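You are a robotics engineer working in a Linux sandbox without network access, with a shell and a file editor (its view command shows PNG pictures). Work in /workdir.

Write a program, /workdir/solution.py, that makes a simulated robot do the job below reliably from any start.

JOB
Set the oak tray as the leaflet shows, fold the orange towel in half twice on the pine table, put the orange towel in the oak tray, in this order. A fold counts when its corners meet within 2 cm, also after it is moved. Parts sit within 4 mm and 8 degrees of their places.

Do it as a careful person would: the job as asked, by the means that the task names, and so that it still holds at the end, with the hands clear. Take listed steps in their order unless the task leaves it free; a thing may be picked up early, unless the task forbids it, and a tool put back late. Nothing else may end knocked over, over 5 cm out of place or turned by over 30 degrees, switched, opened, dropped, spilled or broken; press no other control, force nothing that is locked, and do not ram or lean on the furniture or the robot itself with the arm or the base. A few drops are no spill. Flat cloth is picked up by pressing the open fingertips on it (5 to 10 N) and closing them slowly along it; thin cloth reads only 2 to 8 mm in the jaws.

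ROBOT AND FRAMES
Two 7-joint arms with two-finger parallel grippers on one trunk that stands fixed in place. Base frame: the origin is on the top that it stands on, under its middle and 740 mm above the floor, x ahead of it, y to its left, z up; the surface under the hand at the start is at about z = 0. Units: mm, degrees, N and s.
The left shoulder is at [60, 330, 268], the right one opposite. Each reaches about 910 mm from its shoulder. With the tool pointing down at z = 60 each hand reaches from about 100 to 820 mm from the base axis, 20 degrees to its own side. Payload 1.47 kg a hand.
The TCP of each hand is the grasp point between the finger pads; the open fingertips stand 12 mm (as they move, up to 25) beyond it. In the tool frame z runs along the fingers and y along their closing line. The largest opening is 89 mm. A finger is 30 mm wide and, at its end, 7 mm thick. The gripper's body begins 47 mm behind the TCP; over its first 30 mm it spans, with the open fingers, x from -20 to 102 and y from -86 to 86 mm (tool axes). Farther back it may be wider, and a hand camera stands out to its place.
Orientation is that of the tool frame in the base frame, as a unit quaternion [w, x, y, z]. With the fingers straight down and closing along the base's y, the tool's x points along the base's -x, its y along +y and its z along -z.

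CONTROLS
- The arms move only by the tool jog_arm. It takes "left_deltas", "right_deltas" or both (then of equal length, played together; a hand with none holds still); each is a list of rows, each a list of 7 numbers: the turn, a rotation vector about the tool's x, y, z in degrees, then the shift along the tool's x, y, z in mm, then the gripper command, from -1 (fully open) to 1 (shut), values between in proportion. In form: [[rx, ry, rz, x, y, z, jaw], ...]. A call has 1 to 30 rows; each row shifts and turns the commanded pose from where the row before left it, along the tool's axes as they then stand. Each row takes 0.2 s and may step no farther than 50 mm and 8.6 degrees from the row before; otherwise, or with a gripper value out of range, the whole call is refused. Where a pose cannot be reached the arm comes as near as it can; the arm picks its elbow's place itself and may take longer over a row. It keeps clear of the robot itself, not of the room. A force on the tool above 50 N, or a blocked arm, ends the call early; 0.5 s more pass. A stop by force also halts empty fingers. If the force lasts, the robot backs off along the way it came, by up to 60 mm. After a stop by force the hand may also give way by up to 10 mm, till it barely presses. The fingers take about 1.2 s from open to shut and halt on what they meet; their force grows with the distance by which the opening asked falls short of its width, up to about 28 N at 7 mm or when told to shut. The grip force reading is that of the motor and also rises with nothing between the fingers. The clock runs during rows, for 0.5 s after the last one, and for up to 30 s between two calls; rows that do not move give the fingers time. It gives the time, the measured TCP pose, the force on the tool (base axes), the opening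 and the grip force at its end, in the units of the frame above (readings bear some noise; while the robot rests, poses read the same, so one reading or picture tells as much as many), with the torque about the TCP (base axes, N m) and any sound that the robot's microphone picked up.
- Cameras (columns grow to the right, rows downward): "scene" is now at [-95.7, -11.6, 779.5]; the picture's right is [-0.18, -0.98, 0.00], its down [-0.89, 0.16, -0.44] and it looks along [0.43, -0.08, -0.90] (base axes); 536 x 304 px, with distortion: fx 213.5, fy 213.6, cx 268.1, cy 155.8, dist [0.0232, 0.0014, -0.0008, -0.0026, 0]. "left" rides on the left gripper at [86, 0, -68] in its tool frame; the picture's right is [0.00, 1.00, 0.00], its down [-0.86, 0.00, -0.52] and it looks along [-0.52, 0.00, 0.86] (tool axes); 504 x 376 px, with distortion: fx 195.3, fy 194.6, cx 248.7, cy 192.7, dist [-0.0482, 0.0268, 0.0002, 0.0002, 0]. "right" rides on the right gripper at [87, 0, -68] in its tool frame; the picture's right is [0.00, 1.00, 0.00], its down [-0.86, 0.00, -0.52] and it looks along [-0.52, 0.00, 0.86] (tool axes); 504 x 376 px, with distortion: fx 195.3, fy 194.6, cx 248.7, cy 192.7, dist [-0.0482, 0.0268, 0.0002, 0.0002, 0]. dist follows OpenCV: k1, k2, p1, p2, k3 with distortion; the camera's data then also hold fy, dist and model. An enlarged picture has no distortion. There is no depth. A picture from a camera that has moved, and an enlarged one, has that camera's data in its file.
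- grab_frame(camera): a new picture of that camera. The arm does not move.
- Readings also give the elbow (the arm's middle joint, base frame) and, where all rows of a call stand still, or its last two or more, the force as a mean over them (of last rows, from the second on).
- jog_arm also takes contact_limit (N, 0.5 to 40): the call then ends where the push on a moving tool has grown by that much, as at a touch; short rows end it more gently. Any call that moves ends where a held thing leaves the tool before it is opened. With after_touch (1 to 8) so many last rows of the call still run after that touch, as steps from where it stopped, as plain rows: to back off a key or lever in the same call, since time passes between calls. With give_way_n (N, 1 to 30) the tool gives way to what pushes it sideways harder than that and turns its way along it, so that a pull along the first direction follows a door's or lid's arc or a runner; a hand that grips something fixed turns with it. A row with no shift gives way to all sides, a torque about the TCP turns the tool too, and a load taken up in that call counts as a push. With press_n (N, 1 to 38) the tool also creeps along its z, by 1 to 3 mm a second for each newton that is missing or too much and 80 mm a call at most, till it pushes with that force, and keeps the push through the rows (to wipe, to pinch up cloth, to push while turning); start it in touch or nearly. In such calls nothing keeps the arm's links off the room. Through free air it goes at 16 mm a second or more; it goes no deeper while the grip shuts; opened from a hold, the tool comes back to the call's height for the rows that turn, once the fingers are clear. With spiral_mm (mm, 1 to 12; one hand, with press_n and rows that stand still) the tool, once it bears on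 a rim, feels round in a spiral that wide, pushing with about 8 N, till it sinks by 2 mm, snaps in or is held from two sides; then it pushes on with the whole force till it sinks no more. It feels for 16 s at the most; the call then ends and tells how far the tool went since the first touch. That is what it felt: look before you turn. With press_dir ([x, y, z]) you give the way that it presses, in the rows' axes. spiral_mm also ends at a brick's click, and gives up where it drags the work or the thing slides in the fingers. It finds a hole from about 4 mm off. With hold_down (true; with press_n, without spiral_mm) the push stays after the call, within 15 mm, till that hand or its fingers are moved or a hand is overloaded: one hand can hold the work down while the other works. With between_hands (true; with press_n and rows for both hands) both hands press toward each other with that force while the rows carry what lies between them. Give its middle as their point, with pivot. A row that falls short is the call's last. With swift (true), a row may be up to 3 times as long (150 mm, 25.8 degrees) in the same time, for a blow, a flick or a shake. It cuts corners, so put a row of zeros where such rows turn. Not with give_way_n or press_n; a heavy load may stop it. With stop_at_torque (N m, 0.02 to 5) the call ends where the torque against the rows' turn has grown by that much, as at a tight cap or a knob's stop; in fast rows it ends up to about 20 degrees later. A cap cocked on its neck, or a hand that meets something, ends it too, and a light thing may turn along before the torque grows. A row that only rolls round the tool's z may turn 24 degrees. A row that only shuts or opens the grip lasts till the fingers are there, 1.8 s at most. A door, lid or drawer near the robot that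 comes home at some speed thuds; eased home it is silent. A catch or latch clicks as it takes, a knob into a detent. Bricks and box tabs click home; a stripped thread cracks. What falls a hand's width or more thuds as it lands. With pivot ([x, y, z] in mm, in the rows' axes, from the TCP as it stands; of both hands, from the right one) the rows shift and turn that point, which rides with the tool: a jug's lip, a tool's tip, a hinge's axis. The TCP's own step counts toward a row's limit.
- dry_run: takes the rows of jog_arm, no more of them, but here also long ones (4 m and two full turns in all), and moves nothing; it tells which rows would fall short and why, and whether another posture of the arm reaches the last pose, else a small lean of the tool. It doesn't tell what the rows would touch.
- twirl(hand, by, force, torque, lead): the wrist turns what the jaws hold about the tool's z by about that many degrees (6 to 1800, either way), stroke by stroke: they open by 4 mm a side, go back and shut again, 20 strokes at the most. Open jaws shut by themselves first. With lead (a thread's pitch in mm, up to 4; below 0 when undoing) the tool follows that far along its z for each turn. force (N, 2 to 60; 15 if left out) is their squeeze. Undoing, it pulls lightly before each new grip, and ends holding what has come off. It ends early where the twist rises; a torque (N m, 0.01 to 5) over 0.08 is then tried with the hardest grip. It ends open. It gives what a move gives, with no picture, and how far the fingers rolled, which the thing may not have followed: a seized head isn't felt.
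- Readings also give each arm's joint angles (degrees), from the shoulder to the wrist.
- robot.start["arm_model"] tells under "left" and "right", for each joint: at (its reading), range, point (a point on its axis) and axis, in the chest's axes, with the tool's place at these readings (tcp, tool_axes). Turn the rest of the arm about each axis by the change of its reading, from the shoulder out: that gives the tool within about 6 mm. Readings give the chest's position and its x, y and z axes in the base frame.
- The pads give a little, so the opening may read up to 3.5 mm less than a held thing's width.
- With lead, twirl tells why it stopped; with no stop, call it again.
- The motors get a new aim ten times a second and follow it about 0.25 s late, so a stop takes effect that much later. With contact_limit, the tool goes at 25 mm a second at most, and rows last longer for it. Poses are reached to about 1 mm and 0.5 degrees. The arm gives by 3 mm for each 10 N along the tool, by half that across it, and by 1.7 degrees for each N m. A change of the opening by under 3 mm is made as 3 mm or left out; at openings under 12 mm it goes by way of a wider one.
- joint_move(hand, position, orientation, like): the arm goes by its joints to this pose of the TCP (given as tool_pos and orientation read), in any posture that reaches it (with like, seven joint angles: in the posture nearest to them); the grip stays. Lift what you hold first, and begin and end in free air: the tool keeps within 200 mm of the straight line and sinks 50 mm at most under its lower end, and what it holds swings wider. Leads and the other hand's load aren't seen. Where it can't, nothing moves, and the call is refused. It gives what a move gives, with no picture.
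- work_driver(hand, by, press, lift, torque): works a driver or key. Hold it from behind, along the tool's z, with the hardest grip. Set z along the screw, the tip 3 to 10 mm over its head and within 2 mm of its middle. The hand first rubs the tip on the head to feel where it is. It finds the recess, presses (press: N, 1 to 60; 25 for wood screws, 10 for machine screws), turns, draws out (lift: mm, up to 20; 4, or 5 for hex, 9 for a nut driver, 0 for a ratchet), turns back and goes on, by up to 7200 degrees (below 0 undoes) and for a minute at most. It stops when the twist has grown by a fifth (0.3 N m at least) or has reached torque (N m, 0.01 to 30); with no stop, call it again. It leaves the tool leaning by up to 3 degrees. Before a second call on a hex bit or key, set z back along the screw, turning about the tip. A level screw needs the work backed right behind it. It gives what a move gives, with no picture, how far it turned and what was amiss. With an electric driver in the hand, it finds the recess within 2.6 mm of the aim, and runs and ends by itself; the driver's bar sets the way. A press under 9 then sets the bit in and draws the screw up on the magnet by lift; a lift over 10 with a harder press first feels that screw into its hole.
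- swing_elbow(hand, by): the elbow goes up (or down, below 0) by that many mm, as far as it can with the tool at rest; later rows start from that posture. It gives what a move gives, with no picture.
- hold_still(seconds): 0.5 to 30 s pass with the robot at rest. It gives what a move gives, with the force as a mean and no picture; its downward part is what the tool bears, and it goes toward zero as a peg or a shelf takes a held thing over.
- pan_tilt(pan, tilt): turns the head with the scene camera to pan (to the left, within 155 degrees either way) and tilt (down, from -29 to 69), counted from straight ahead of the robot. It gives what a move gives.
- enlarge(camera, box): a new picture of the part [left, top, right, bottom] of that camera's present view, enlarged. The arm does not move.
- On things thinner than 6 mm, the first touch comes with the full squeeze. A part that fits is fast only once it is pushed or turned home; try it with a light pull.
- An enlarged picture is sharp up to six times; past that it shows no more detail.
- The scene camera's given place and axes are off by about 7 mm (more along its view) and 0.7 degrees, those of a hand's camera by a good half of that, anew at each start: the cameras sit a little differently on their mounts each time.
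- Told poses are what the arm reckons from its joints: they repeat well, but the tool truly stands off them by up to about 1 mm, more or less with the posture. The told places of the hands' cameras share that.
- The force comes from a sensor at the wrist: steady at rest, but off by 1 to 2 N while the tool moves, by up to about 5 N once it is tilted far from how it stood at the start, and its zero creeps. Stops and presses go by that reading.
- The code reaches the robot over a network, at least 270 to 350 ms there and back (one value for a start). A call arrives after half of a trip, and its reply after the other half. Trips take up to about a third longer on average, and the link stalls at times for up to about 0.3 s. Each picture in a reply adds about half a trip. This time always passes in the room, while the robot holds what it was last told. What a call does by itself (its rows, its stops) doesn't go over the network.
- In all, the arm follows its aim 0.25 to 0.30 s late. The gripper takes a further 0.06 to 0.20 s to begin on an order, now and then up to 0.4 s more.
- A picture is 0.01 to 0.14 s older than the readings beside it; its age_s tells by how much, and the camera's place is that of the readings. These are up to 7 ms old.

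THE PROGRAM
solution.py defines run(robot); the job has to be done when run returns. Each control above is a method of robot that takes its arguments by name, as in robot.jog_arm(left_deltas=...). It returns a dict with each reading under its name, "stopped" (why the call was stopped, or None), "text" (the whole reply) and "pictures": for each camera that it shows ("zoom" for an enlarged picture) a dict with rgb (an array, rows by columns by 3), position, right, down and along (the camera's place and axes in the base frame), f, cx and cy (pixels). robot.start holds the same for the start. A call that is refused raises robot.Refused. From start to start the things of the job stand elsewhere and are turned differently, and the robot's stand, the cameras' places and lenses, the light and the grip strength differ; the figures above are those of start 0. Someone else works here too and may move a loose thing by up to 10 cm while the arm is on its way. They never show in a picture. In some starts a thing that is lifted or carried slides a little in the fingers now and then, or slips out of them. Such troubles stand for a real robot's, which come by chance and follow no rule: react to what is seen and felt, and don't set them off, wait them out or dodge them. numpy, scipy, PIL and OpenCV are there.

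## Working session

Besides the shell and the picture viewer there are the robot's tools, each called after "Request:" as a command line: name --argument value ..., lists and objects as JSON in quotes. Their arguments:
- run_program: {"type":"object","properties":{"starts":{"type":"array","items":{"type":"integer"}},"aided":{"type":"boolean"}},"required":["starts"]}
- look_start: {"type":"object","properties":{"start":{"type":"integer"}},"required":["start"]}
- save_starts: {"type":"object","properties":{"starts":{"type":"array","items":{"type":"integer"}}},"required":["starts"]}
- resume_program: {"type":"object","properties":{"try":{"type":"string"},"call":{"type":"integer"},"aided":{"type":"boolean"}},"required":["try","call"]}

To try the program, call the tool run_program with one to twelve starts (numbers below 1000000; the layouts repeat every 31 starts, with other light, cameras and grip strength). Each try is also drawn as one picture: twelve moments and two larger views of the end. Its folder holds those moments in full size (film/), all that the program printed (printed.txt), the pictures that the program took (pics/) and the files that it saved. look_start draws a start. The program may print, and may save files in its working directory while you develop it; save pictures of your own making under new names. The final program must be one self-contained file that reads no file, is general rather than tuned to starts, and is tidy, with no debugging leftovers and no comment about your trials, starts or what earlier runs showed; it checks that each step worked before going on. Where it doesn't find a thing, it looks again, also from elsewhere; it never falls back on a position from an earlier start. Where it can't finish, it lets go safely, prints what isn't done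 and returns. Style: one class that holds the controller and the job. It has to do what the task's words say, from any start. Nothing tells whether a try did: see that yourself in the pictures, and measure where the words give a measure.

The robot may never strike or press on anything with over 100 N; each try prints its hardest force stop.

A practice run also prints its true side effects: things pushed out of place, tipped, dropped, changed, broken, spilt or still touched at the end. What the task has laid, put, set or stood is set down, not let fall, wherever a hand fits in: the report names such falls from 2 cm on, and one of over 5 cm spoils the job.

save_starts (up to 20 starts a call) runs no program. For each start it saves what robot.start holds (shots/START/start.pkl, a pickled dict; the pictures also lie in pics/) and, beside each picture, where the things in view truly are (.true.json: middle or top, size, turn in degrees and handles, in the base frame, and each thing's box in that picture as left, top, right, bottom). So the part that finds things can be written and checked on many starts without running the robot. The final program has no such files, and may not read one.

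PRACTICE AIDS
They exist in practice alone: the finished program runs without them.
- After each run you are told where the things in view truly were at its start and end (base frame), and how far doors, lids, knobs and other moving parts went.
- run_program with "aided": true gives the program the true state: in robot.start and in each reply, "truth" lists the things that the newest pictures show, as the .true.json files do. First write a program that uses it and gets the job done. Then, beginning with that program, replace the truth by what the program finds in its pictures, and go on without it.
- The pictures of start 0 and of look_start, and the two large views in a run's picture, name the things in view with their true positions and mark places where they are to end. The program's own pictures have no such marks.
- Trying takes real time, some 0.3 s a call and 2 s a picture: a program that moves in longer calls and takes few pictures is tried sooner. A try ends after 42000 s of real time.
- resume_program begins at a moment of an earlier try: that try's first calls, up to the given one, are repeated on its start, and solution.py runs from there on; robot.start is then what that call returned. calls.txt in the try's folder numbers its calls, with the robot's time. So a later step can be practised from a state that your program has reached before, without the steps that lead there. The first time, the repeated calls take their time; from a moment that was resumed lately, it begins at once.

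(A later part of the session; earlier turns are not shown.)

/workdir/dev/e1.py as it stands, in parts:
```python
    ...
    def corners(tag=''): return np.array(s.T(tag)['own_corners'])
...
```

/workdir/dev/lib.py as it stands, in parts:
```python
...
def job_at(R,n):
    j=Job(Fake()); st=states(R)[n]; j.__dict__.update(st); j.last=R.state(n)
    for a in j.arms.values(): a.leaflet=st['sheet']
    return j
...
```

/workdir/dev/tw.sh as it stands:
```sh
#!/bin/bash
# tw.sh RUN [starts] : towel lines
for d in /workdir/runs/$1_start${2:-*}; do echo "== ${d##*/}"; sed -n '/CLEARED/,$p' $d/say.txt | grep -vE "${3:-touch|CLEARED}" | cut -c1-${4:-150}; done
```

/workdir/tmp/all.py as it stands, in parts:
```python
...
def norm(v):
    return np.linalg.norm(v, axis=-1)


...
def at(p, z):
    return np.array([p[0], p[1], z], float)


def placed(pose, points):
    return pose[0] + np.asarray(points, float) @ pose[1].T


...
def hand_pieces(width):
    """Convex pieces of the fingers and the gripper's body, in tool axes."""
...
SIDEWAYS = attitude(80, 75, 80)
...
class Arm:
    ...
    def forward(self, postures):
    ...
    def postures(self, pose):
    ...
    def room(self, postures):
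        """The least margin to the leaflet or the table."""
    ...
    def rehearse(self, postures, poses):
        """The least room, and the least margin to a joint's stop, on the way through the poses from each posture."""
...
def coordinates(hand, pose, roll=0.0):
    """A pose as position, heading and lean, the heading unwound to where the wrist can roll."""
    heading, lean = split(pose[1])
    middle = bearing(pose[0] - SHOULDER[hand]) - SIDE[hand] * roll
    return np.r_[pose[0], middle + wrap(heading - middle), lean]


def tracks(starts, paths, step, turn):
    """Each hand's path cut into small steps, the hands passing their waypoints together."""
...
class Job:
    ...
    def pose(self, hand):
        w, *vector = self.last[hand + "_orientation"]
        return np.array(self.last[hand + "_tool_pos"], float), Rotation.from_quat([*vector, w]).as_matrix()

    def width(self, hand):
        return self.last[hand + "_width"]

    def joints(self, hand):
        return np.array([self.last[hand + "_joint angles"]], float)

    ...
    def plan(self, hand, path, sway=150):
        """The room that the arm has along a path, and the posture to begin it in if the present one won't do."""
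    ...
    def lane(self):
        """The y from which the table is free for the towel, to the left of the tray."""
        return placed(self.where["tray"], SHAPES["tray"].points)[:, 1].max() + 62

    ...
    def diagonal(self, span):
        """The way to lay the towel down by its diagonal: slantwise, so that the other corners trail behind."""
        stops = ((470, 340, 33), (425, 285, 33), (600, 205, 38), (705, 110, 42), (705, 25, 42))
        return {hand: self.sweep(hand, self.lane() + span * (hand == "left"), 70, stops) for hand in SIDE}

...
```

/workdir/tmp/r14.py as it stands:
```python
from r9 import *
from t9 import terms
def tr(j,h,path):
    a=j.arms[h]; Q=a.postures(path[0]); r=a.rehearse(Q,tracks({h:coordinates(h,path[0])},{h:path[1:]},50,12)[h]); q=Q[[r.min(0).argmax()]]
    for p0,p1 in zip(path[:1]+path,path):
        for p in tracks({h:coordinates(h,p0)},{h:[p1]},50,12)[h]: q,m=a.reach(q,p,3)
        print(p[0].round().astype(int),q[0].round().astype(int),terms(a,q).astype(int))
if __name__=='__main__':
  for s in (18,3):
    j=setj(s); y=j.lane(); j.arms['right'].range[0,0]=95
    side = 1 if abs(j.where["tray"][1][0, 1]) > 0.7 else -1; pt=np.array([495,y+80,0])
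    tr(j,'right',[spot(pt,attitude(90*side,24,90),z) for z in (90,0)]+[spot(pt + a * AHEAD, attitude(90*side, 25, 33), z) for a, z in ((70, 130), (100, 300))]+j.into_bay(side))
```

Request:
run_program --starts '[15,2,4,16,18,27,3,29,17,23]' --aided true

```text
start 15: the program ran to its end; ended at 187 s after 64 calls; force stops 0; side effects: none; picture: runs/041_start15/film.png
truly, at the start (base frame, mm): oak tray middle [569.0, -211.0, 12.0], turned 84.0 degrees; teal miniature middle [346.0, 27.0, 44.0], turned -23.0 degrees; pink miniature middle [364.0, 90.0, 44.0], turned -94.0 degrees; yellow miniature middle [321.0, -155.0, 44.0], turned 111.0 degrees; stoneware crock middle [345.0, -80.0, 31.0], turned 90.0 degrees; wide cork middle [379.0, -143.0, 19.0], turned 9.0 degrees; china dish middle [345.0, -287.0, 20.0], turned 90.0 degrees; olive soap tablet middle [345.0, -214.0, 19.0], turned 90.0 degrees; orange towel middle [506.0, 173.0, 26.0], its own corners [[510.0, 250.0, 4.0], [406.0, 155.0, 15.0], [593.0, 123.0, 3.0], [499.0, 231.0, 84.0]], 23% lying open; pine table top [340.0, -60.0, 0.0], turned -90.0 degrees; oak tray top [565.0, -249.0, 6.0], turned 84.0 degrees; yellow t-shirt middle [606.0, -491.0, 31.0], its own corners (two of the hem, then the upper outer ends) [[574.0, -503.0, 9.0], [600.0, -510.0, 1.0], [664.0, -578.0, 1.0], [579.0, -392.0, 2.0]], the middle of its top edge [650.0, -475.0, 2.0], 22% lying open; oak tray leaflet middle [166.0, 16.0, 133.0], turned 90.0 degrees; toiletries board middle [345.0, -100.0, 4.0], turned 90.0 degrees
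truly, at the end (base frame, mm): oak tray middle [569.0, -211.0, 12.0], turned 84.0 degrees; teal miniature middle [346.0, 27.0, 44.0], turned -23.0 degrees; pink miniature middle [364.0, 90.0, 44.0], turned -94.0 degrees; yellow miniature middle [321.0, -155.0, 44.0], turned 111.0 degrees; stoneware crock middle [345.0, -80.0, 31.0], turned 90.0 degrees; wide cork middle [379.0, -143.0, 19.0], turned 9.0 degrees; china dish middle [345.0, -287.0, 20.0], turned 90.0 degrees; olive soap tablet middle [345.0, -214.0, 19.0], turned 90.0 degrees; orange towel middle [577.0, 200.0, 19.0], its own corners [[508.0, 221.0, 3.0], [606.0, 99.0, 6.0], [538.0, 171.0, 10.0], [604.0, 299.0, 13.0]], 28% lying open; pine table top [340.0, -60.0, 0.0], turned -90.0 degrees; oak tray top [565.0, -249.0, 6.0], turned 84.0 degrees; yellow t-shirt middle [606.0, -491.0, 31.0], its own corners (two of the hem, then the upper outer ends) [[574.0, -503.0, 9.0], [600.0, -510.0, 1.0], [664.0, -578.0, 1.0], [579.0, -392.0, 2.0]], the middle of its top edge [650.0, -475.0, 2.0], 22% lying open

start 2: the program ran to its end; ended at 220 s after 107 calls; force stops 0; side effects: none; picture: runs/041_start2/film.png
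truly, at the start (base frame, mm): oak tray middle [577.0, -214.0, 12.0], turned 90.0 degrees; teal miniature middle [405.0, -7.0, 36.0], turned -28.0 degrees; pink miniature middle [334.0, 48.0, 44.0], turned -136.0 degrees; yellow miniature middle [345.0, -65.0, 44.0], turned 90.0 degrees; stoneware crock middle [345.0, -130.0, 31.0], turned 90.0 degrees; wide cork middle [345.0, -200.0, 19.0], turned 90.0 degrees; china dish middle [312.0, -352.0, 20.0], turned -139.0 degrees; olive soap tablet middle [329.0, -261.0, 19.0], turned 117.0 degrees; orange towel middle [642.0, 143.0, 20.0], its own corners [[635.0, 215.0, 3.0], [526.0, 124.0, 15.0], [714.0, 82.0, 3.0], [720.0, 192.0, 3.0]], 31% lying open; pine table top [340.0, -110.0, 0.0], turned -90.0 degrees; oak tray top [577.0, -252.0, 6.0], turned 90.0 degrees; oak tray leaflet middle [172.0, -58.0, 133.0], turned 91.0 degrees; toiletries board middle [345.0, -150.0, 4.0], turned 90.0 degrees
truly, at the end (base frame, mm): oak tray middle [577.0, -214.0, 12.0], turned 90.0 degrees; teal miniature middle [548.0, -124.0, 42.0], turned -29.0 degrees; pink miniature middle [334.0, 48.0, 44.0], turned -136.0 degrees; yellow miniature middle [345.0, -65.0, 44.0], turned 90.0 degrees; stoneware crock middle [345.0, -130.0, 31.0], turned 90.0 degrees; wide cork middle [345.0, -200.0, 19.0], turned 90.0 degrees; china dish middle [312.0, -352.0, 20.0], turned -139.0 degrees; olive soap tablet middle [329.0, -261.0, 19.0], turned 117.0 degrees; orange towel middle [699.0, 201.0, 8.0], its own corners [[623.0, 120.0, 3.0], [716.0, 442.0, 3.0], [696.0, 289.0, 3.0], [710.0, -37.0, 3.0]], 52% lying open; pine table top [340.0, -110.0, 0.0], turned -90.0 degrees; oak tray top [577.0, -252.0, 6.0], turned 90.0 degrees; yellow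 t-shirt middle [606.0, -542.0, 31.0], its own corners (two of the hem, then the upper outer ends) [[574.0, -553.0, 9.0], [600.0, -560.0, 1.0], [664.0, -628.0, 1.0], [579.0, -442.0, 2.0]], the middle of its top edge [649.0, -525.0, 2.0], 22% lying open; toiletries board middle [345.0, -150.0, 4.0], turned 90.0 degrees

start 4: the program ran to its end; ended at 332 s after 149 calls; force stops 0; side effects: none; picture: runs/041_start4/film.png
truly, at the start (base frame, mm): oak tray middle [577.0, -181.0, 12.0], turned 89.0 degrees; teal miniature middle [387.0, 99.0, 44.0], turned -121.0 degrees; pink miniature middle [345.0, 147.0, 44.0], turned 90.0 degrees; yellow miniature middle [329.0, 65.0, 44.0], turned 85.0 degrees; stoneware crock middle [371.0, -28.0, 31.0], turned -157.0 degrees; wide cork middle [353.0, -102.0, 19.0], turned 3.0 degrees; china dish middle [324.0, -261.0, 20.0], turned 79.0 degrees; olive soap tablet middle [345.0, -164.0, 19.0], turned 90.0 degrees; orange towel middle [598.0, 281.0, 20.0], its own corners [[573.0, 349.0, 3.0], [493.0, 234.0, 15.0], [687.0, 241.0, 3.0], [671.0, 328.0, 9.0]], 30% lying open; pine table top [340.0, -10.0, 0.0], turned -90.0 degrees; oak tray top [576.0, -219.0, 6.0], turned 89.0 degrees; yellow t-shirt middle [606.0, -441.0, 31.0], its own corners (two of the hem, then the upper outer ends) [[574.0, -453.0, 9.0], [600.0, -460.0, 1.0], [664.0, -528.0, 1.0], [579.0, -342.0, 2.0]], the middle of its top edge [650.0, -425.0, 2.0], 22% lying open; oak tray leaflet middle [165.0, 21.0, 133.0], turned 91.0 degrees; toiletries board middle [345.0, -50.0, 4.0], turned 90.0 degrees
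truly, at the end (base frame, mm): oak tray middle [577.0, -181.0, 12.0], turned 89.0 degrees; teal miniature middle [552.0, -90.0, 42.0], turned -123.0 degrees; pink miniature middle [345.0, 147.0, 44.0], turned 90.0 degrees; yellow miniature middle [329.0, 65.0, 44.0], turned 85.0 degrees; stoneware crock middle [371.0, -28.0, 31.0], turned -157.0 degrees; wide cork middle [353.0, -102.0, 19.0], turned 3.0 degrees; china dish middle [324.0, -261.0, 20.0], turned 79.0 degrees; olive soap tablet middle [345.0, -164.0, 19.0], turned 90.0 degrees; orange towel middle [702.0, 232.0, 14.0], its own corners [[696.0, 310.0, 3.0], [679.0, 4.0, 3.0], [611.0, 146.0, 3.0], [709.0, 465.0, 8.0]], 39% lying open; pine table top [340.0, -10.0, 0.0], turned -90.0 degrees; oak tray top [576.0, -219.0, 6.0], turned 89.0 degrees; toiletries board middle [345.0, -50.0, 4.0], turned 90.0 degrees

start 16: the program ran to its end; ended at 230 s after 109 calls; force stops 0; side effects: none; picture: runs/041_start16/film.png
truly, at the start (base frame, mm): oak tray middle [582.0, -255.0, 12.0], turned 91.0 degrees; teal miniature middle [423.0, 7.0, 36.0], turned -96.0 degrees; pink miniature middle [333.0, 54.0, 44.0], turned -152.0 degrees; yellow miniature middle [345.0, -65.0, 44.0], turned 90.0 degrees; stoneware crock middle [345.0, -130.0, 31.0], turned 90.0 degrees; wide cork middle [320.0, -196.0, 19.0], turned 46.0 degrees; china dish middle [345.0, -337.0, 20.0], turned 90.0 degrees; olive soap tablet middle [329.0, -265.0, 19.0], turned 177.0 degrees; orange towel middle [552.0, 164.0, 21.0], its own corners [[523.0, 225.0, 3.0], [465.0, 90.0, 15.0], [652.0, 141.0, 3.0], [525.0, 237.0, 65.0]], 30% lying open; pine table top [340.0, -110.0, 0.0], turned -90.0 degrees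; oak tray top [583.0, -293.0, 6.0], turned 91.0 degrees; toiletries board middle [345.0, -150.0, 4.0], turned 90.0 degrees; oak tray leaflet middle [165.0, -34.0, 133.0], turned 89.0 degrees
truly, at the end (base frame, mm): oak tray middle [582.0, -255.0, 12.0], turned 91.0 degrees; teal miniature middle [552.0, -165.0, 42.0], turned -95.0 degrees; pink miniature middle [333.0, 54.0, 44.0], turned -152.0 degrees; yellow miniature middle [345.0, -65.0, 44.0], turned 90.0 degrees; stoneware crock middle [345.0, -130.0, 31.0], turned 90.0 degrees; wide cork middle [320.0, -196.0, 19.0], turned 46.0 degrees; china dish middle [345.0, -337.0, 20.0], turned 90.0 degrees; olive soap tablet middle [329.0, -265.0, 19.0], turned 177.0 degrees; orange towel middle [706.0, 154.0, 2.0], its own corners [[616.0, 63.0, 3.0], [742.0, 382.0, -36.0], [709.0, 254.0, 3.0], [703.0, -82.0, 6.0]], 52% lying open; pine table top [340.0, -110.0, 0.0], turned -90.0 degrees; oak tray top [583.0, -293.0, 6.0], turned 91.0 degrees; yellow t-shirt middle [606.0, -542.0, 31.0], its own corners (two of the hem, then the upper outer ends) [[574.0, -553.0, 9.0], [600.0, -560.0, 1.0], [664.0, -628.0, 1.0], [579.0, -442.0, 2.0]], the middle of its top edge [649.0, -525.0, 2.0], 22% lying open; toiletries board middle [345.0, -150.0, 4.0], turned 90.0 degrees

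start 18: the program ran to its end; ended at 250 s after 120 calls; force stops 0; side effects: none; picture: runs/041_start18/film.png
truly, at the start (base frame, mm): oak tray middle [556.0, -136.0, 12.0], turned 94.0 degrees; teal miniature middle [422.0, 43.0, 36.0], turned -6.0 degrees; pink miniature middle [347.0, 153.0, 44.0], turned -83.0 degrees; yellow miniature middle [348.0, 73.0, 44.0], turned -26.0 degrees; stoneware crock middle [339.0, -27.0, 31.0], turned 92.0 degrees; wide cork middle [342.0, -97.0, 19.0], turned 92.0 degrees; china dish middle [329.0, -250.0, 20.0], turned -177.0 degrees; olive soap tablet middle [344.0, -161.0, 19.0], turned 92.0 degrees; orange towel middle [623.0, 314.0, 18.0], its own corners [[589.0, 371.0, 3.0], [532.0, 237.0, 15.0], [717.0, 290.0, 3.0], [672.0, 392.0, 4.0]], 32% lying open; pine table top [340.0, -10.0, 0.0], turned -90.0 degrees; oak tray top [558.0, -174.0, 6.0], turned 94.0 degrees; toiletries board middle [340.0, -47.0, 4.0], turned 92.0 degrees; oak tray leaflet middle [166.0, -14.0, 133.0], turned 89.0 degrees; yellow t-shirt middle [606.0, -442.0, 31.0], its own corners (two of the hem, then the upper outer ends) [[574.0, -453.0, 9.0], [600.0, -460.0, 1.0], [664.0, -528.0, 1.0], [579.0, -342.0, 2.0]], the middle of its top edge [649.0, -425.0, 2.0], 22% lying open
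truly, at the end (base frame, mm): oak tray middle [556.0, -136.0, 12.0], turned 94.0 degrees; teal miniature middle [522.0, -48.0, 42.0], turned -3.0 degrees; pink miniature middle [347.0, 153.0, 44.0], turned -83.0 degrees; yellow miniature middle [348.0, 73.0, 44.0], turned -26.0 degrees; stoneware crock middle [339.0, -27.0, 31.0], turned 92.0 degrees; wide cork middle [342.0, -97.0, 19.0], turned 92.0 degrees; china dish middle [329.0, -250.0, 20.0], turned -177.0 degrees; olive soap tablet middle [344.0, -161.0, 19.0], turned 92.0 degrees; orange towel middle [686.0, 195.0, 12.0], its own corners [[633.0, 77.0, 5.0], [703.0, 428.0, 3.0], [665.0, 282.0, 3.0], [655.0, 8.0, 20.0]], 44% lying open; pine table top [340.0, -10.0, 0.0], turned -90.0 degrees; oak tray top [558.0, -174.0, 6.0], turned 94.0 degrees; yellow t-shirt middle [606.0, -442.0, 31.0], its own corners (two of the hem, then the upper outer ends) [[574.0, -453.0, 9.0], [600.0, -460.0, 1.0], [664.0, -528.0, 1.0], [579.0, -342.0, 2.0]], the middle of its top edge [649.0, -425.0, 2.0], 22% lying open

start 27: the program ran to its end; ended at 232 s after 92 calls; force stops 0; side effects: none; picture: runs/041_start27/film.png
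truly, at the start (base frame, mm): oak tray middle [592.0, -159.0, 12.0], turned -94.0 degrees; teal miniature middle [422.0, 67.0, 36.0], turned 83.0 degrees; pink miniature middle [345.0, 147.0, 44.0], turned 90.0 degrees; yellow miniature middle [414.0, -60.0, 36.0], turned 91.0 degrees; stoneware crock middle [345.0, -30.0, 31.0], turned 90.0 degrees; wide cork middle [345.0, -100.0, 19.0], turned 90.0 degrees; china dish middle [345.0, -237.0, 20.0], turned 90.0 degrees; olive soap tablet middle [324.0, -153.0, 19.0], turned 91.0 degrees; orange towel middle [573.0, 268.0, 22.0], its own corners [[600.0, 342.0, 3.0], [466.0, 281.0, 12.0], [632.0, 194.0, 3.0], [581.0, 331.0, 55.0]], 27% lying open; pine table top [340.0, -10.0, 0.0], turned -90.0 degrees; oak tray top [594.0, -121.0, 6.0], turned -94.0 degrees; yellow t-shirt middle [606.0, -441.0, 31.0], its own corners (two of the hem, then the upper outer ends) [[574.0, -453.0, 9.0], [600.0, -460.0, 1.0], [664.0, -528.0, 1.0], [579.0, -342.0, 2.0]], the middle of its top edge [650.0, -425.0, 2.0], 22% lying open; oak tray leaflet middle [171.0, 21.0, 133.0], turned 93.0 degrees; toiletries board middle [345.0, -50.0, 4.0], turned 90.0 degrees
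truly, at the end (base frame, mm): oak tray middle [592.0, -159.0, 12.0], turned -94.0 degrees; teal miniature middle [615.0, -251.0, 42.0], turned 79.0 degrees; pink miniature middle [345.0, 147.0, 44.0], turned 90.0 degrees; yellow miniature middle [414.0, -60.0, 36.0], turned 91.0 degrees; stoneware crock middle [345.0, -30.0, 31.0], turned 90.0 degrees; wide cork middle [345.0, -100.0, 19.0], turned 90.0 degrees; china dish middle [345.0, -237.0, 20.0], turned 90.0 degrees; olive soap tablet middle [324.0, -153.0, 19.0], turned 91.0 degrees; orange towel middle [553.0, 226.0, 20.0], its own corners [[534.0, 243.0, 3.0], [582.0, 406.0, 3.0], [608.0, 234.0, 21.0], [506.0, 120.0, 6.0]], 29% lying open; pine table top [340.0, -10.0, 0.0], turned -90.0 degrees; oak tray top [594.0, -121.0, 6.0], turned -94.0 degrees; yellow t-shirt middle [606.0, -441.0, 31.0], its own corners (two of the hem, then the upper outer ends) [[574.0, -453.0, 9.0], [600.0, -460.0, 1.0], [664.0, -528.0, 1.0], [579.0, -342.0, 2.0]], the middle of its top edge [650.0, -425.0, 2.0], 22% lying open

start 3: the program ran to its end; ended at 317 s after 149 calls; force stops 0; side effects: none; picture: runs/041_start3/film.png
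truly, at the start (base frame, mm): oak tray middle [600.0, -250.0, 12.0], turned 178.0 degrees; teal miniature middle [421.0, -13.0, 14.0], turned 93.0 degrees; pink miniature middle [358.0, 105.0, 14.0], turned 180.0 degrees; yellow miniature middle [406.0, -213.0, 36.0], turned -175.0 degrees; stoneware crock middle [409.0, -133.0, 23.0], turned -157.0 degrees; wide cork middle [332.0, -201.0, 19.0], turned 90.0 degrees; china dish middle [297.0, -367.0, 20.0], turned 155.0 degrees; olive soap tablet middle [314.0, -276.0, 19.0], turned 174.0 degrees; orange towel middle [543.0, 156.0, 21.0], its own corners [[518.0, 219.0, 3.0], [449.0, 92.0, 15.0], [634.0, 127.0, 3.0], [510.0, 214.0, 58.0]], 30% lying open; pine table top [340.0, -110.0, 0.0], turned -90.0 degrees; oak tray top [638.0, -251.0, 6.0], turned 178.0 degrees; toiletries board middle [332.0, -151.0, 4.0], turned 90.0 degrees; oak tray leaflet middle [172.0, -55.0, 133.0], turned 90.0 degrees; yellow t-shirt middle [606.0, -541.0, 31.0], its own corners (two of the hem, then the upper outer ends) [[574.0, -553.0, 9.0], [600.0, -560.0, 1.0], [664.0, -628.0, 1.0], [579.0, -442.0, 2.0]], the middle of its top edge [650.0, -525.0, 2.0], 22% lying open
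truly, at the end (base frame, mm): oak tray middle [600.0, -250.0, 12.0], turned 178.0 degrees; teal miniature middle [510.0, -275.0, 42.0], turned 123.0 degrees; pink miniature middle [358.0, 105.0, 14.0], turned 180.0 degrees; yellow miniature middle [406.0, -213.0, 36.0], turned -175.0 degrees; stoneware crock middle [409.0, -133.0, 23.0], turned -157.0 degrees; wide cork middle [332.0, -201.0, 19.0], turned 90.0 degrees; china dish middle [297.0, -367.0, 20.0], turned 155.0 degrees; olive soap tablet middle [314.0, -276.0, 19.0], turned 174.0 degrees; orange towel middle [569.0, 165.0, 17.0], its own corners [[584.0, 317.0, 14.0], [611.0, 117.0, 3.0], [571.0, 142.0, 3.0], [551.0, 260.0, 3.0]], 28% lying open; pine table top [340.0, -110.0, 0.0], turned -90.0 degrees; toiletries board middle [332.0, -151.0, 4.0], turned 90.0 degrees; oak tray leaflet middle [172.0, -55.0, 133.0], turned 90.0 degrees

start 29: the program ran to its end; ended at 306 s after 150 calls; force stops 0; side effects: none; picture: runs/041_start29/film.png
truly, at the start (base frame, mm): oak tray middle [552.0, -166.0, 12.0], turned -2.0 degrees; teal miniature middle [412.0, 88.0, 36.0], turned 23.0 degrees; pink miniature middle [376.0, 142.0, 44.0], turned -88.0 degrees; yellow miniature middle [421.0, 14.0, 36.0], turned -95.0 degrees; stoneware crock middle [354.0, 2.0, 31.0], turned -165.0 degrees; wide cork middle [363.0, -106.0, 19.0], turned -21.0 degrees; china dish middle [342.0, -267.0, 20.0], turned -51.0 degrees; olive soap tablet middle [289.0, -165.0, 15.0], turned 0.0 degrees; orange towel middle [655.0, 301.0, 16.0], its own corners [[621.0, 361.0, 3.0], [557.0, 232.0, 15.0], [748.0, 266.0, -12.0], [697.0, 391.0, 3.0]], 33% lying open; pine table top [340.0, -10.0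, 0.0], turned -90.0 degrees; oak tray top [514.0, -164.0, 6.0], turned -2.0 degrees; toiletries board middle [345.0, -50.0, 4.0], turned 90.0 degrees; oak tray leaflet middle [170.0, 20.0, 133.0], turned 90.0 degrees; yellow t-shirt middle [606.0, -441.0, 31.0], its own corners (two of the hem, then the upper outer ends) [[574.0, -453.0, 9.0], [600.0, -460.0, 1.0], [664.0, -528.0, 1.0], [579.0, -342.0, 2.0]], the middle of its top edge [650.0, -425.0, 2.0], 22% lying open
truly, at the end (base frame, mm): oak tray middle [552.0, -166.0, 12.0], turned -2.0 degrees; teal miniature middle [643.0, -140.0, 42.0], turned 81.0 degrees; pink miniature middle [644.0, -102.0, 42.0], turned -60.0 degrees; yellow miniature middle [646.0, -61.0, 42.0], turned -97.0 degrees; stoneware crock middle [354.0, 2.0, 31.0], turned -166.0 degrees; wide cork middle [363.0, -106.0, 19.0], turned -21.0 degrees; china dish middle [342.0, -267.0, 20.0], turned -51.0 degrees; olive soap tablet middle [289.0, -165.0, 15.0], turned 0.0 degrees; orange towel middle [573.0, 253.0, 19.0], its own corners [[553.0, 238.0, 3.0], [624.0, 148.0, 8.0], [580.0, 290.0, 3.0], [596.0, 281.0, 8.0]], 31% lying open; pine table top [340.0, -10.0, 0.0], turned -90.0 degrees; oak tray top [514.0, -164.0, 6.0], turned -2.0 degrees; yellow t-shirt middle [606.0, -441.0, 31.0], its own corners (two of the hem, then the upper outer ends) [[574.0, -453.0, 9.0], [600.0, -460.0, 1.0], [664.0, -528.0, 1.0], [579.0, -342.0, 2.0]], the middle of its top edge [650.0, -425.0, 2.0], 22% lying open

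start 17: the program ran to its end; ended at 241 s after 93 calls; force stops 0; side effects: none; picture: runs/041_start17/film.png
truly, at the start (base frame, mm): oak tray middle [571.0, -120.0, 12.0], turned 91.0 degrees; teal miniature middle [373.0, -89.0, 44.0], turned 93.0 degrees; pink miniature middle [332.0, 136.0, 44.0], turned -81.0 degrees; yellow miniature middle [345.0, 35.0, 44.0], turned 90.0 degrees; stoneware crock middle [423.0, 75.0, 23.0], turned 108.0 degrees; wide cork middle [376.0, -28.0, 19.0], turned 44.0 degrees; china dish middle [325.0, -254.0, 20.0], turned 151.0 degrees; olive soap tablet middle [306.0, -113.0, 19.0], turned 155.0 degrees; orange towel middle [521.0, 260.0, 22.0], its own corners [[507.0, 331.0, 3.0], [417.0, 223.0, 15.0], [610.0, 212.0, 3.0], [504.0, 330.0, 74.0]], 30% lying open; pine table top [340.0, -10.0, 0.0], turned -90.0 degrees; oak tray top [571.0, -158.0, 6.0], turned 91.0 degrees; yellow t-shirt middle [606.0, -441.0, 31.0], its own corners (two of the hem, then the upper outer ends) [[574.0, -453.0, 9.0], [600.0, -460.0, 1.0], [664.0, -528.0, 1.0], [579.0, -342.0, 2.0]], the middle of its top edge [650.0, -425.0, 2.0], 22% lying open; oak tray leaflet middle [163.0, 31.0, 133.0], turned 89.0 degrees
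truly, at the end (base frame, mm): oak tray middle [571.0, -120.0, 12.0], turned 91.0 degrees; teal miniature middle [373.0, -89.0, 44.0], turned 93.0 degrees; pink miniature middle [332.0, 136.0, 44.0], turned -81.0 degrees; yellow miniature middle [345.0, 35.0, 44.0], turned 90.0 degrees; stoneware crock middle [588.0, -30.0, 29.0], turned 110.0 degrees; wide cork middle [376.0, -28.0, 19.0], turned 44.0 degrees; china dish middle [325.0, -254.0, 20.0], turned 151.0 degrees; olive soap tablet middle [306.0, -113.0, 19.0], turned 155.0 degrees; orange towel middle [580.0, 255.0, 18.0], its own corners [[542.0, 216.0, 13.0], [562.0, 362.0, 4.0], [562.0, 290.0, 3.0], [574.0, 160.0, 3.0]], 34% lying open; pine table top [340.0, -10.0, 0.0], turned -90.0 degrees; oak tray top [571.0, -158.0, 6.0], turned 91.0 degrees; yellow t-shirt middle [606.0, -441.0, 31.0], its own corners (two of the hem, then the upper outer ends) [[574.0, -453.0, 9.0], [600.0, -460.0, 1.0], [664.0, -528.0, 1.0], [579.0, -342.0, 2.0]], the middle of its top edge [650.0, -425.0, 2.0], 22% lying open

start 23: the program ran to its end; ended at 396 s after 188 calls; force stops 0; side effects: none; picture: runs/041_start23/film.png
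truly, at the start (base frame, mm): oak tray middle [565.0, -260.0, 12.0], turned -83.0 degrees; teal miniature middle [345.0, -9.0, 44.0], turned 90.0 degrees; pink miniature middle [379.0, 106.0, 14.0], turned 0.0 degrees; yellow miniature middle [416.0, -1.0, 36.0], turned -17.0 degrees; stoneware crock middle [340.0, -79.0, 31.0], turned -19.0 degrees; wide cork middle [367.0, -153.0, 19.0], turned -141.0 degrees; china dish middle [345.0, -337.0, 20.0], turned 90.0 degrees; olive soap tablet middle [345.0, -264.0, 19.0], turned 90.0 degrees; orange towel middle [560.0, 182.0, 22.0], its own corners [[553.0, 257.0, 3.0], [450.0, 162.0, 11.0], [655.0, 112.0, 3.0], [543.0, 253.0, 63.0]], 29% lying open; pine table top [340.0, -110.0, 0.0], turned -90.0 degrees; oak tray top [561.0, -222.0, 6.0], turned -83.0 degrees; oak tray leaflet middle [177.0, -3.0, 133.0], turned 89.0 degrees; toiletries board middle [345.0, -150.0, 4.0], turned 90.0 degrees
truly, at the end (base frame, mm): oak tray middle [565.0, -260.0, 12.0], turned -83.0 degrees; teal miniature middle [345.0, -9.0, 44.0], turned 90.0 degrees; pink miniature middle [643.0, -340.0, 42.0], turned 39.0 degrees; yellow miniature middle [681.0, -336.0, 42.0], turned -10.0 degrees; stoneware crock middle [340.0, -79.0, 31.0], turned -19.0 degrees; wide cork middle [367.0, -153.0, 19.0], turned -141.0 degrees; china dish middle [345.0, -337.0, 20.0], turned 90.0 degrees; olive soap tablet middle [345.0, -264.0, 19.0], turned 90.0 degrees; orange towel middle [708.0, 174.0, 11.0], its own corners [[630.0, 87.0, 5.0], [695.0, 412.0, 4.0], [646.0, 254.0, 4.0], [694.0, -60.0, 6.0]], 43% lying open; pine table top [340.0, -110.0, 0.0], turned -90.0 degrees; oak tray top [561.0, -222.0, 6.0], turned -83.0 degrees; toiletries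 board middle [345.0, -150.0, 4.0], turned 90.0 degrees
```

```bash
cd /workdir; dev/tw.sh 041 '*' 'touch|CLEARED|outline|TOWEL  |grip' 125
```

```text
== 041_start15
#47 TIGHT right -11.5 ([495,-85,190] y80 t105)
#47 SETBACK the right arm has no room for that
#61 TIGHT right -11.5 ([495,-85,190] y80 t105)
#61 SETBACK the right arm has no room for that
== 041_start16
#79 tail [485,-6.7,137] 2.3 err [4.4,-6.7,4.5]
#85 tail [501,-21.4,147] .37 err [3.2,-1.4,4.9]
#89 TOWEL caught 454 [[505,54,241],[544,56,596],[578,12,388],[506,0,149]] .13 top 615 d [357,215,249,106,169,452]
#94 TOWEL hang [[446,63,175],[465,404,351],[480,265,156],[475,-51,338]] .26 top 373 d [384,239,364,201,205,455]
#102 SETBACK the towel's next corner does not show
#109 TIGHT left -33 ([707,-63,117] y78 t156)
#109 SETBACK the left arm has no room for that
== 041_start17
#76 TIGHT right -8.9 ([495,-4.6,190] y80 t105)
#76 SETBACK the right arm has no room for that
#90 TIGHT right -8.9 ([495,-4.6,190] y80 t105)
#90 SETBACK the right arm has no room for that
== 041_start18
#74 TIGHT right 1.8 ([495,-14.4,190] y80 t105)
#80 tail [479,152,128] 1.8 err [9.9,12.4,-4.9]
#86 tail [547,98,147] 1.1 err [9.6,10.9,-2.5]
#90 TOWEL caught 452 [[519,136,249],[541,179,597],[590,161,383],[544,92,156]] .13 top 619 d [351,220,241,105,153,449]
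#95 TOWEL hang [[436,189,171],[464,525,353],[496,369,165],[461,64,361]] .24 top 387 d [383,246,364,228,189,461]
#104 SETBACK the towel's next corner does not show
#118 TEXT jog_arm [stopped in row 9 (left hand): the held thing left the tool; the commanded pose is now the measured one]
#118 SETBACK stopped in row 9 (left hand): the held thing left the tool; the commanded pose is now the measured one
#120 TEXT jog_arm [left hand out of reach, approached as far as the arm can: row 3 (row 3: joint 1 at its end (1 is at the sh
#120 SETBACK a pose is out of reach
== 041_start2
#78 tail [494,36,138] .84 err [2.5,.87,2.3]
#84 tail [542,3.7,148] .04 err [.19,-3.3,4.3]
#86 TOWEL caught 453 [[529,57,240],[543,101,596],[511,64,371],[542,9,149]] .13 top 610 d [358,230,230,103,132,456]
#91 TOWEL hang [[462,117,165],[462,448,352],[495,293,161],[467,-22,347]] .25 top 374 d [380,248,366,229,179,470]
#100 SETBACK the towel's next corner does not show
#107 TIGHT left -7.8 ([709,-10.5,117] y79 t156)
#107 SETBACK the left arm has no room for that
== 041_start23
#142 tail [565,-9.7,206] 21.3 err [-27.3,-47,46]
#142 SETBACK the towel does not hang by a corner
#164 tail [489,-3.4,142] 2.1 err [1.6,2.6,3.8]
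#170 tail [511,-5.8,143] .04 err [2.5,13.2,-3.2]
#172 TOWEL caught 457 [[492,63,243],[538,69,606],[585,78,388],[511,-15,147]] .13 top 618 d [365,223,268,125,172,467]
#178 TOWEL hang [[473,87,153],[461,417,361],[481,256,172],[461,-54,361]] .22 top 385 d [390,249,363,251,170,471]
#186 SETBACK the towel's next corner does not show
== 041_start27
#75 TIGHT right -14.2 ([495,-34,190] y80 t105)
#75 SETBACK the right arm has no room for that
#89 TIGHT right -14.2 ([495,-34,190] y80 t105)
#89 SETBACK the right arm has no room for that
== 041_start29
#133 TIGHT right -15.6 ([495,-42,190] y80 t105)
#133 SETBACK the right arm has no room for that
#147 TIGHT right -15.6 ([495,-42,190] y80 t105)
#147 SETBACK the right arm has no room for that
== 041_start3
#106 tail [566,5.7,141] 1.4 err [2.3,2.7,1.7]
#110 tail [564,.07,144] .75 err [-.90,-1.9,5.0]
#112 TOWEL caught 453 [[526,17,242],[544,68,600],[564,87,371],[564,8,140]] .14 top 609 d [362,230,244,109,151,464]
#117 TOWEL hang [[459,97,133],[464,412,355],[494,257,170],[467,-49,344]] .25 top 374 d [385,243,353,256,167,461]
#126 SETBACK the towel's next corner does not show
#146 tail [579,32,241] .11 err [-2.1,-6.9,2.5]
#146 SETBACK the towel does not hang by a corner
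== 041_start4
#75 TIGHT right 1.6 ([495,-65,190] y80 t105)
#81 tail [480,85,132] 2.2 err [8.0,9.8,-1.8]
#87 tail [511,52,142] .16 err [3.9,7.7,-3.2]
#89 TOWEL caught 458 [[504,128,241],[540,130,599],[582,93,388],[511,46,150]] .13 top 616 d [359,218,252,122,170,457]
#94 TOWEL hang [[436,139,177],[463,481,354],[478,330,160],[462,13,361]] .27 top 383 d [386,246,375,224,196,468]
#102 SETBACK the towel's next corner does not show
#117 TIGHT right 4.1 ([495,-65,190] y80 t105)
#123 tail [478,113,139] 1.2 err [4.1,9.6,.24]
#129 tail [522,54,159] 1.4 err [.40,-2.0,3.7]
#133 TOWEL caught 440 [[604,90,370],[522,52,159],[520,112,259],[552,124,580]] .13 top 614 d [229,116,322,218,140,428]
#139 TOWEL hang [[503,311,142],[463,9,353],[454,140,159],[475,460,335]] .25 top 376 d [370,234,365,245,178,451]
#147 SETBACK the towel's next corner does not show
```

```bash
cd /workdir; cat > tmp/r15.py <<'P'
from r14 import *
def why(j,hand,path,k=5):
    arm,now=j.arms[hand],j.joints(hand); Q=arm.postures(path[0]); r=arm.rehearse(Q,tracks({hand:coordinates(hand,path[0])},{hand:path[1:]},50,12)[hand])
    start,end=j.pose(hand),path[0]; corners=np.r_[np.concatenate(hand_pieces(j.width(hand))),[[102,0,-47]]]
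    floor=min(placed(start,corners)[:,2].min(),placed(end,corners)[:,2].min(),120)-25; T=[]
    for share in np.linspace(.1,.9,7):
        b=now+share*(Q-now); tcp,tool=arm.forward(b)[:2]
        T.append([arm.room(b)+4,160-norm(tcp-start[0]-share*(end[0]-start[0])),tcp[:,2]+(tool[:,2]@corners.T).min(1)-floor,tcp[:,2]-min(start[0][2],end[0][2])+45])
    T=np.min(T,0); print('now',np.int32(now[0]),j.plan(hand,path)[0])
    for i in np.argsort(-r.min(0))[:k*2:2]: print(np.int32(Q[i]),np.int32(r[:,i]),np.int32(T[:,i]))
if __name__=='__main__':
  for s,n in ((15,47),(29,133),(17,76)):
    j=job_at(Run(f'041_start{s}'),n); j.arms['right'].range[1,1]=0; tail=np.array([520,j.lane()+60,150])
    P=[(at(tail-150*SIDEWAYS[:,2],190),SIDEWAYS),(tail,SIDEWAYS),j.diagonal(0)['right'][0]]; why(j,'right',P)
  tr(j,'right',P)
P
python3 tmp/r15.py
```

```text
now [ 16 -16 -31 121  -9  73 -82] -11.540831351720346
[ 102 -106  -97  138  -67   29  -40] [5 7] [ 51 -34  93  63]
[ 103 -103  -98  138  -64   26  -42] [6 1] [ 51 -29  94  64]
[ 103 -101  -98  139  -61   24  -44] [ 8 -3] [ 51 -25  95  65]
[105 -83 -98 143 -25  12 -69] [ 46 -11] [ 51  22 105  75]
[105 -81 -98 143 -20  11 -73] [ 51 -11] [ 51  27 107  76]
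now [  4 -15 -21 121  -5  73 -84] -15.632885479312323
[ 110 -109  -97  135  -78   27  -31] [2 6] [ 41 -86 104  75]
[ 109 -113  -96  135  -81   31  -30] [0 1] [ 41 -92 102  73]
[ 163  -10 -150  135   97   60 -144] [ 73 -16] [49 95 91 55]
[ 174   -9 -161  135   98   62 -144] [ 73 -19] [50 92 85 50]
[ 143  -14 -128  135   94   54 -145] [ 73 -24] [ 46  94 103  66]
now [ 25 -19 -39 121 -12  74 -79] -8.999494456488936
[ 117 -111  -96  132  -86   27  -23] [1 1] [ 68 -49  93  63]
[ 118 -100  -99  132  -79   17  -25] [0 4] [ 70 -40  96  66]
[ 117 -115  -95  132  -89   30  -23] [-9 -1] [ 52 -51  92  62]
[ 135  -26 -112  132   94   40 -147] [ 73 -10] [ 72  73 115  80]
[ 133  -28 -109  132   93   37 -147] [ 73 -10] [ 72  67 118  83]
[495  -5 190] [ 117 -112  -96  132  -87   27  -24] [  4  98 171 249  15]
[520 138 150] [ 147 -114  -94  110 -104   20  -11] [  2  98 131 250   2]
[459  71 367] [152 -60 -64 108 -80  84  20] [ 23  98 243 305 295]
```

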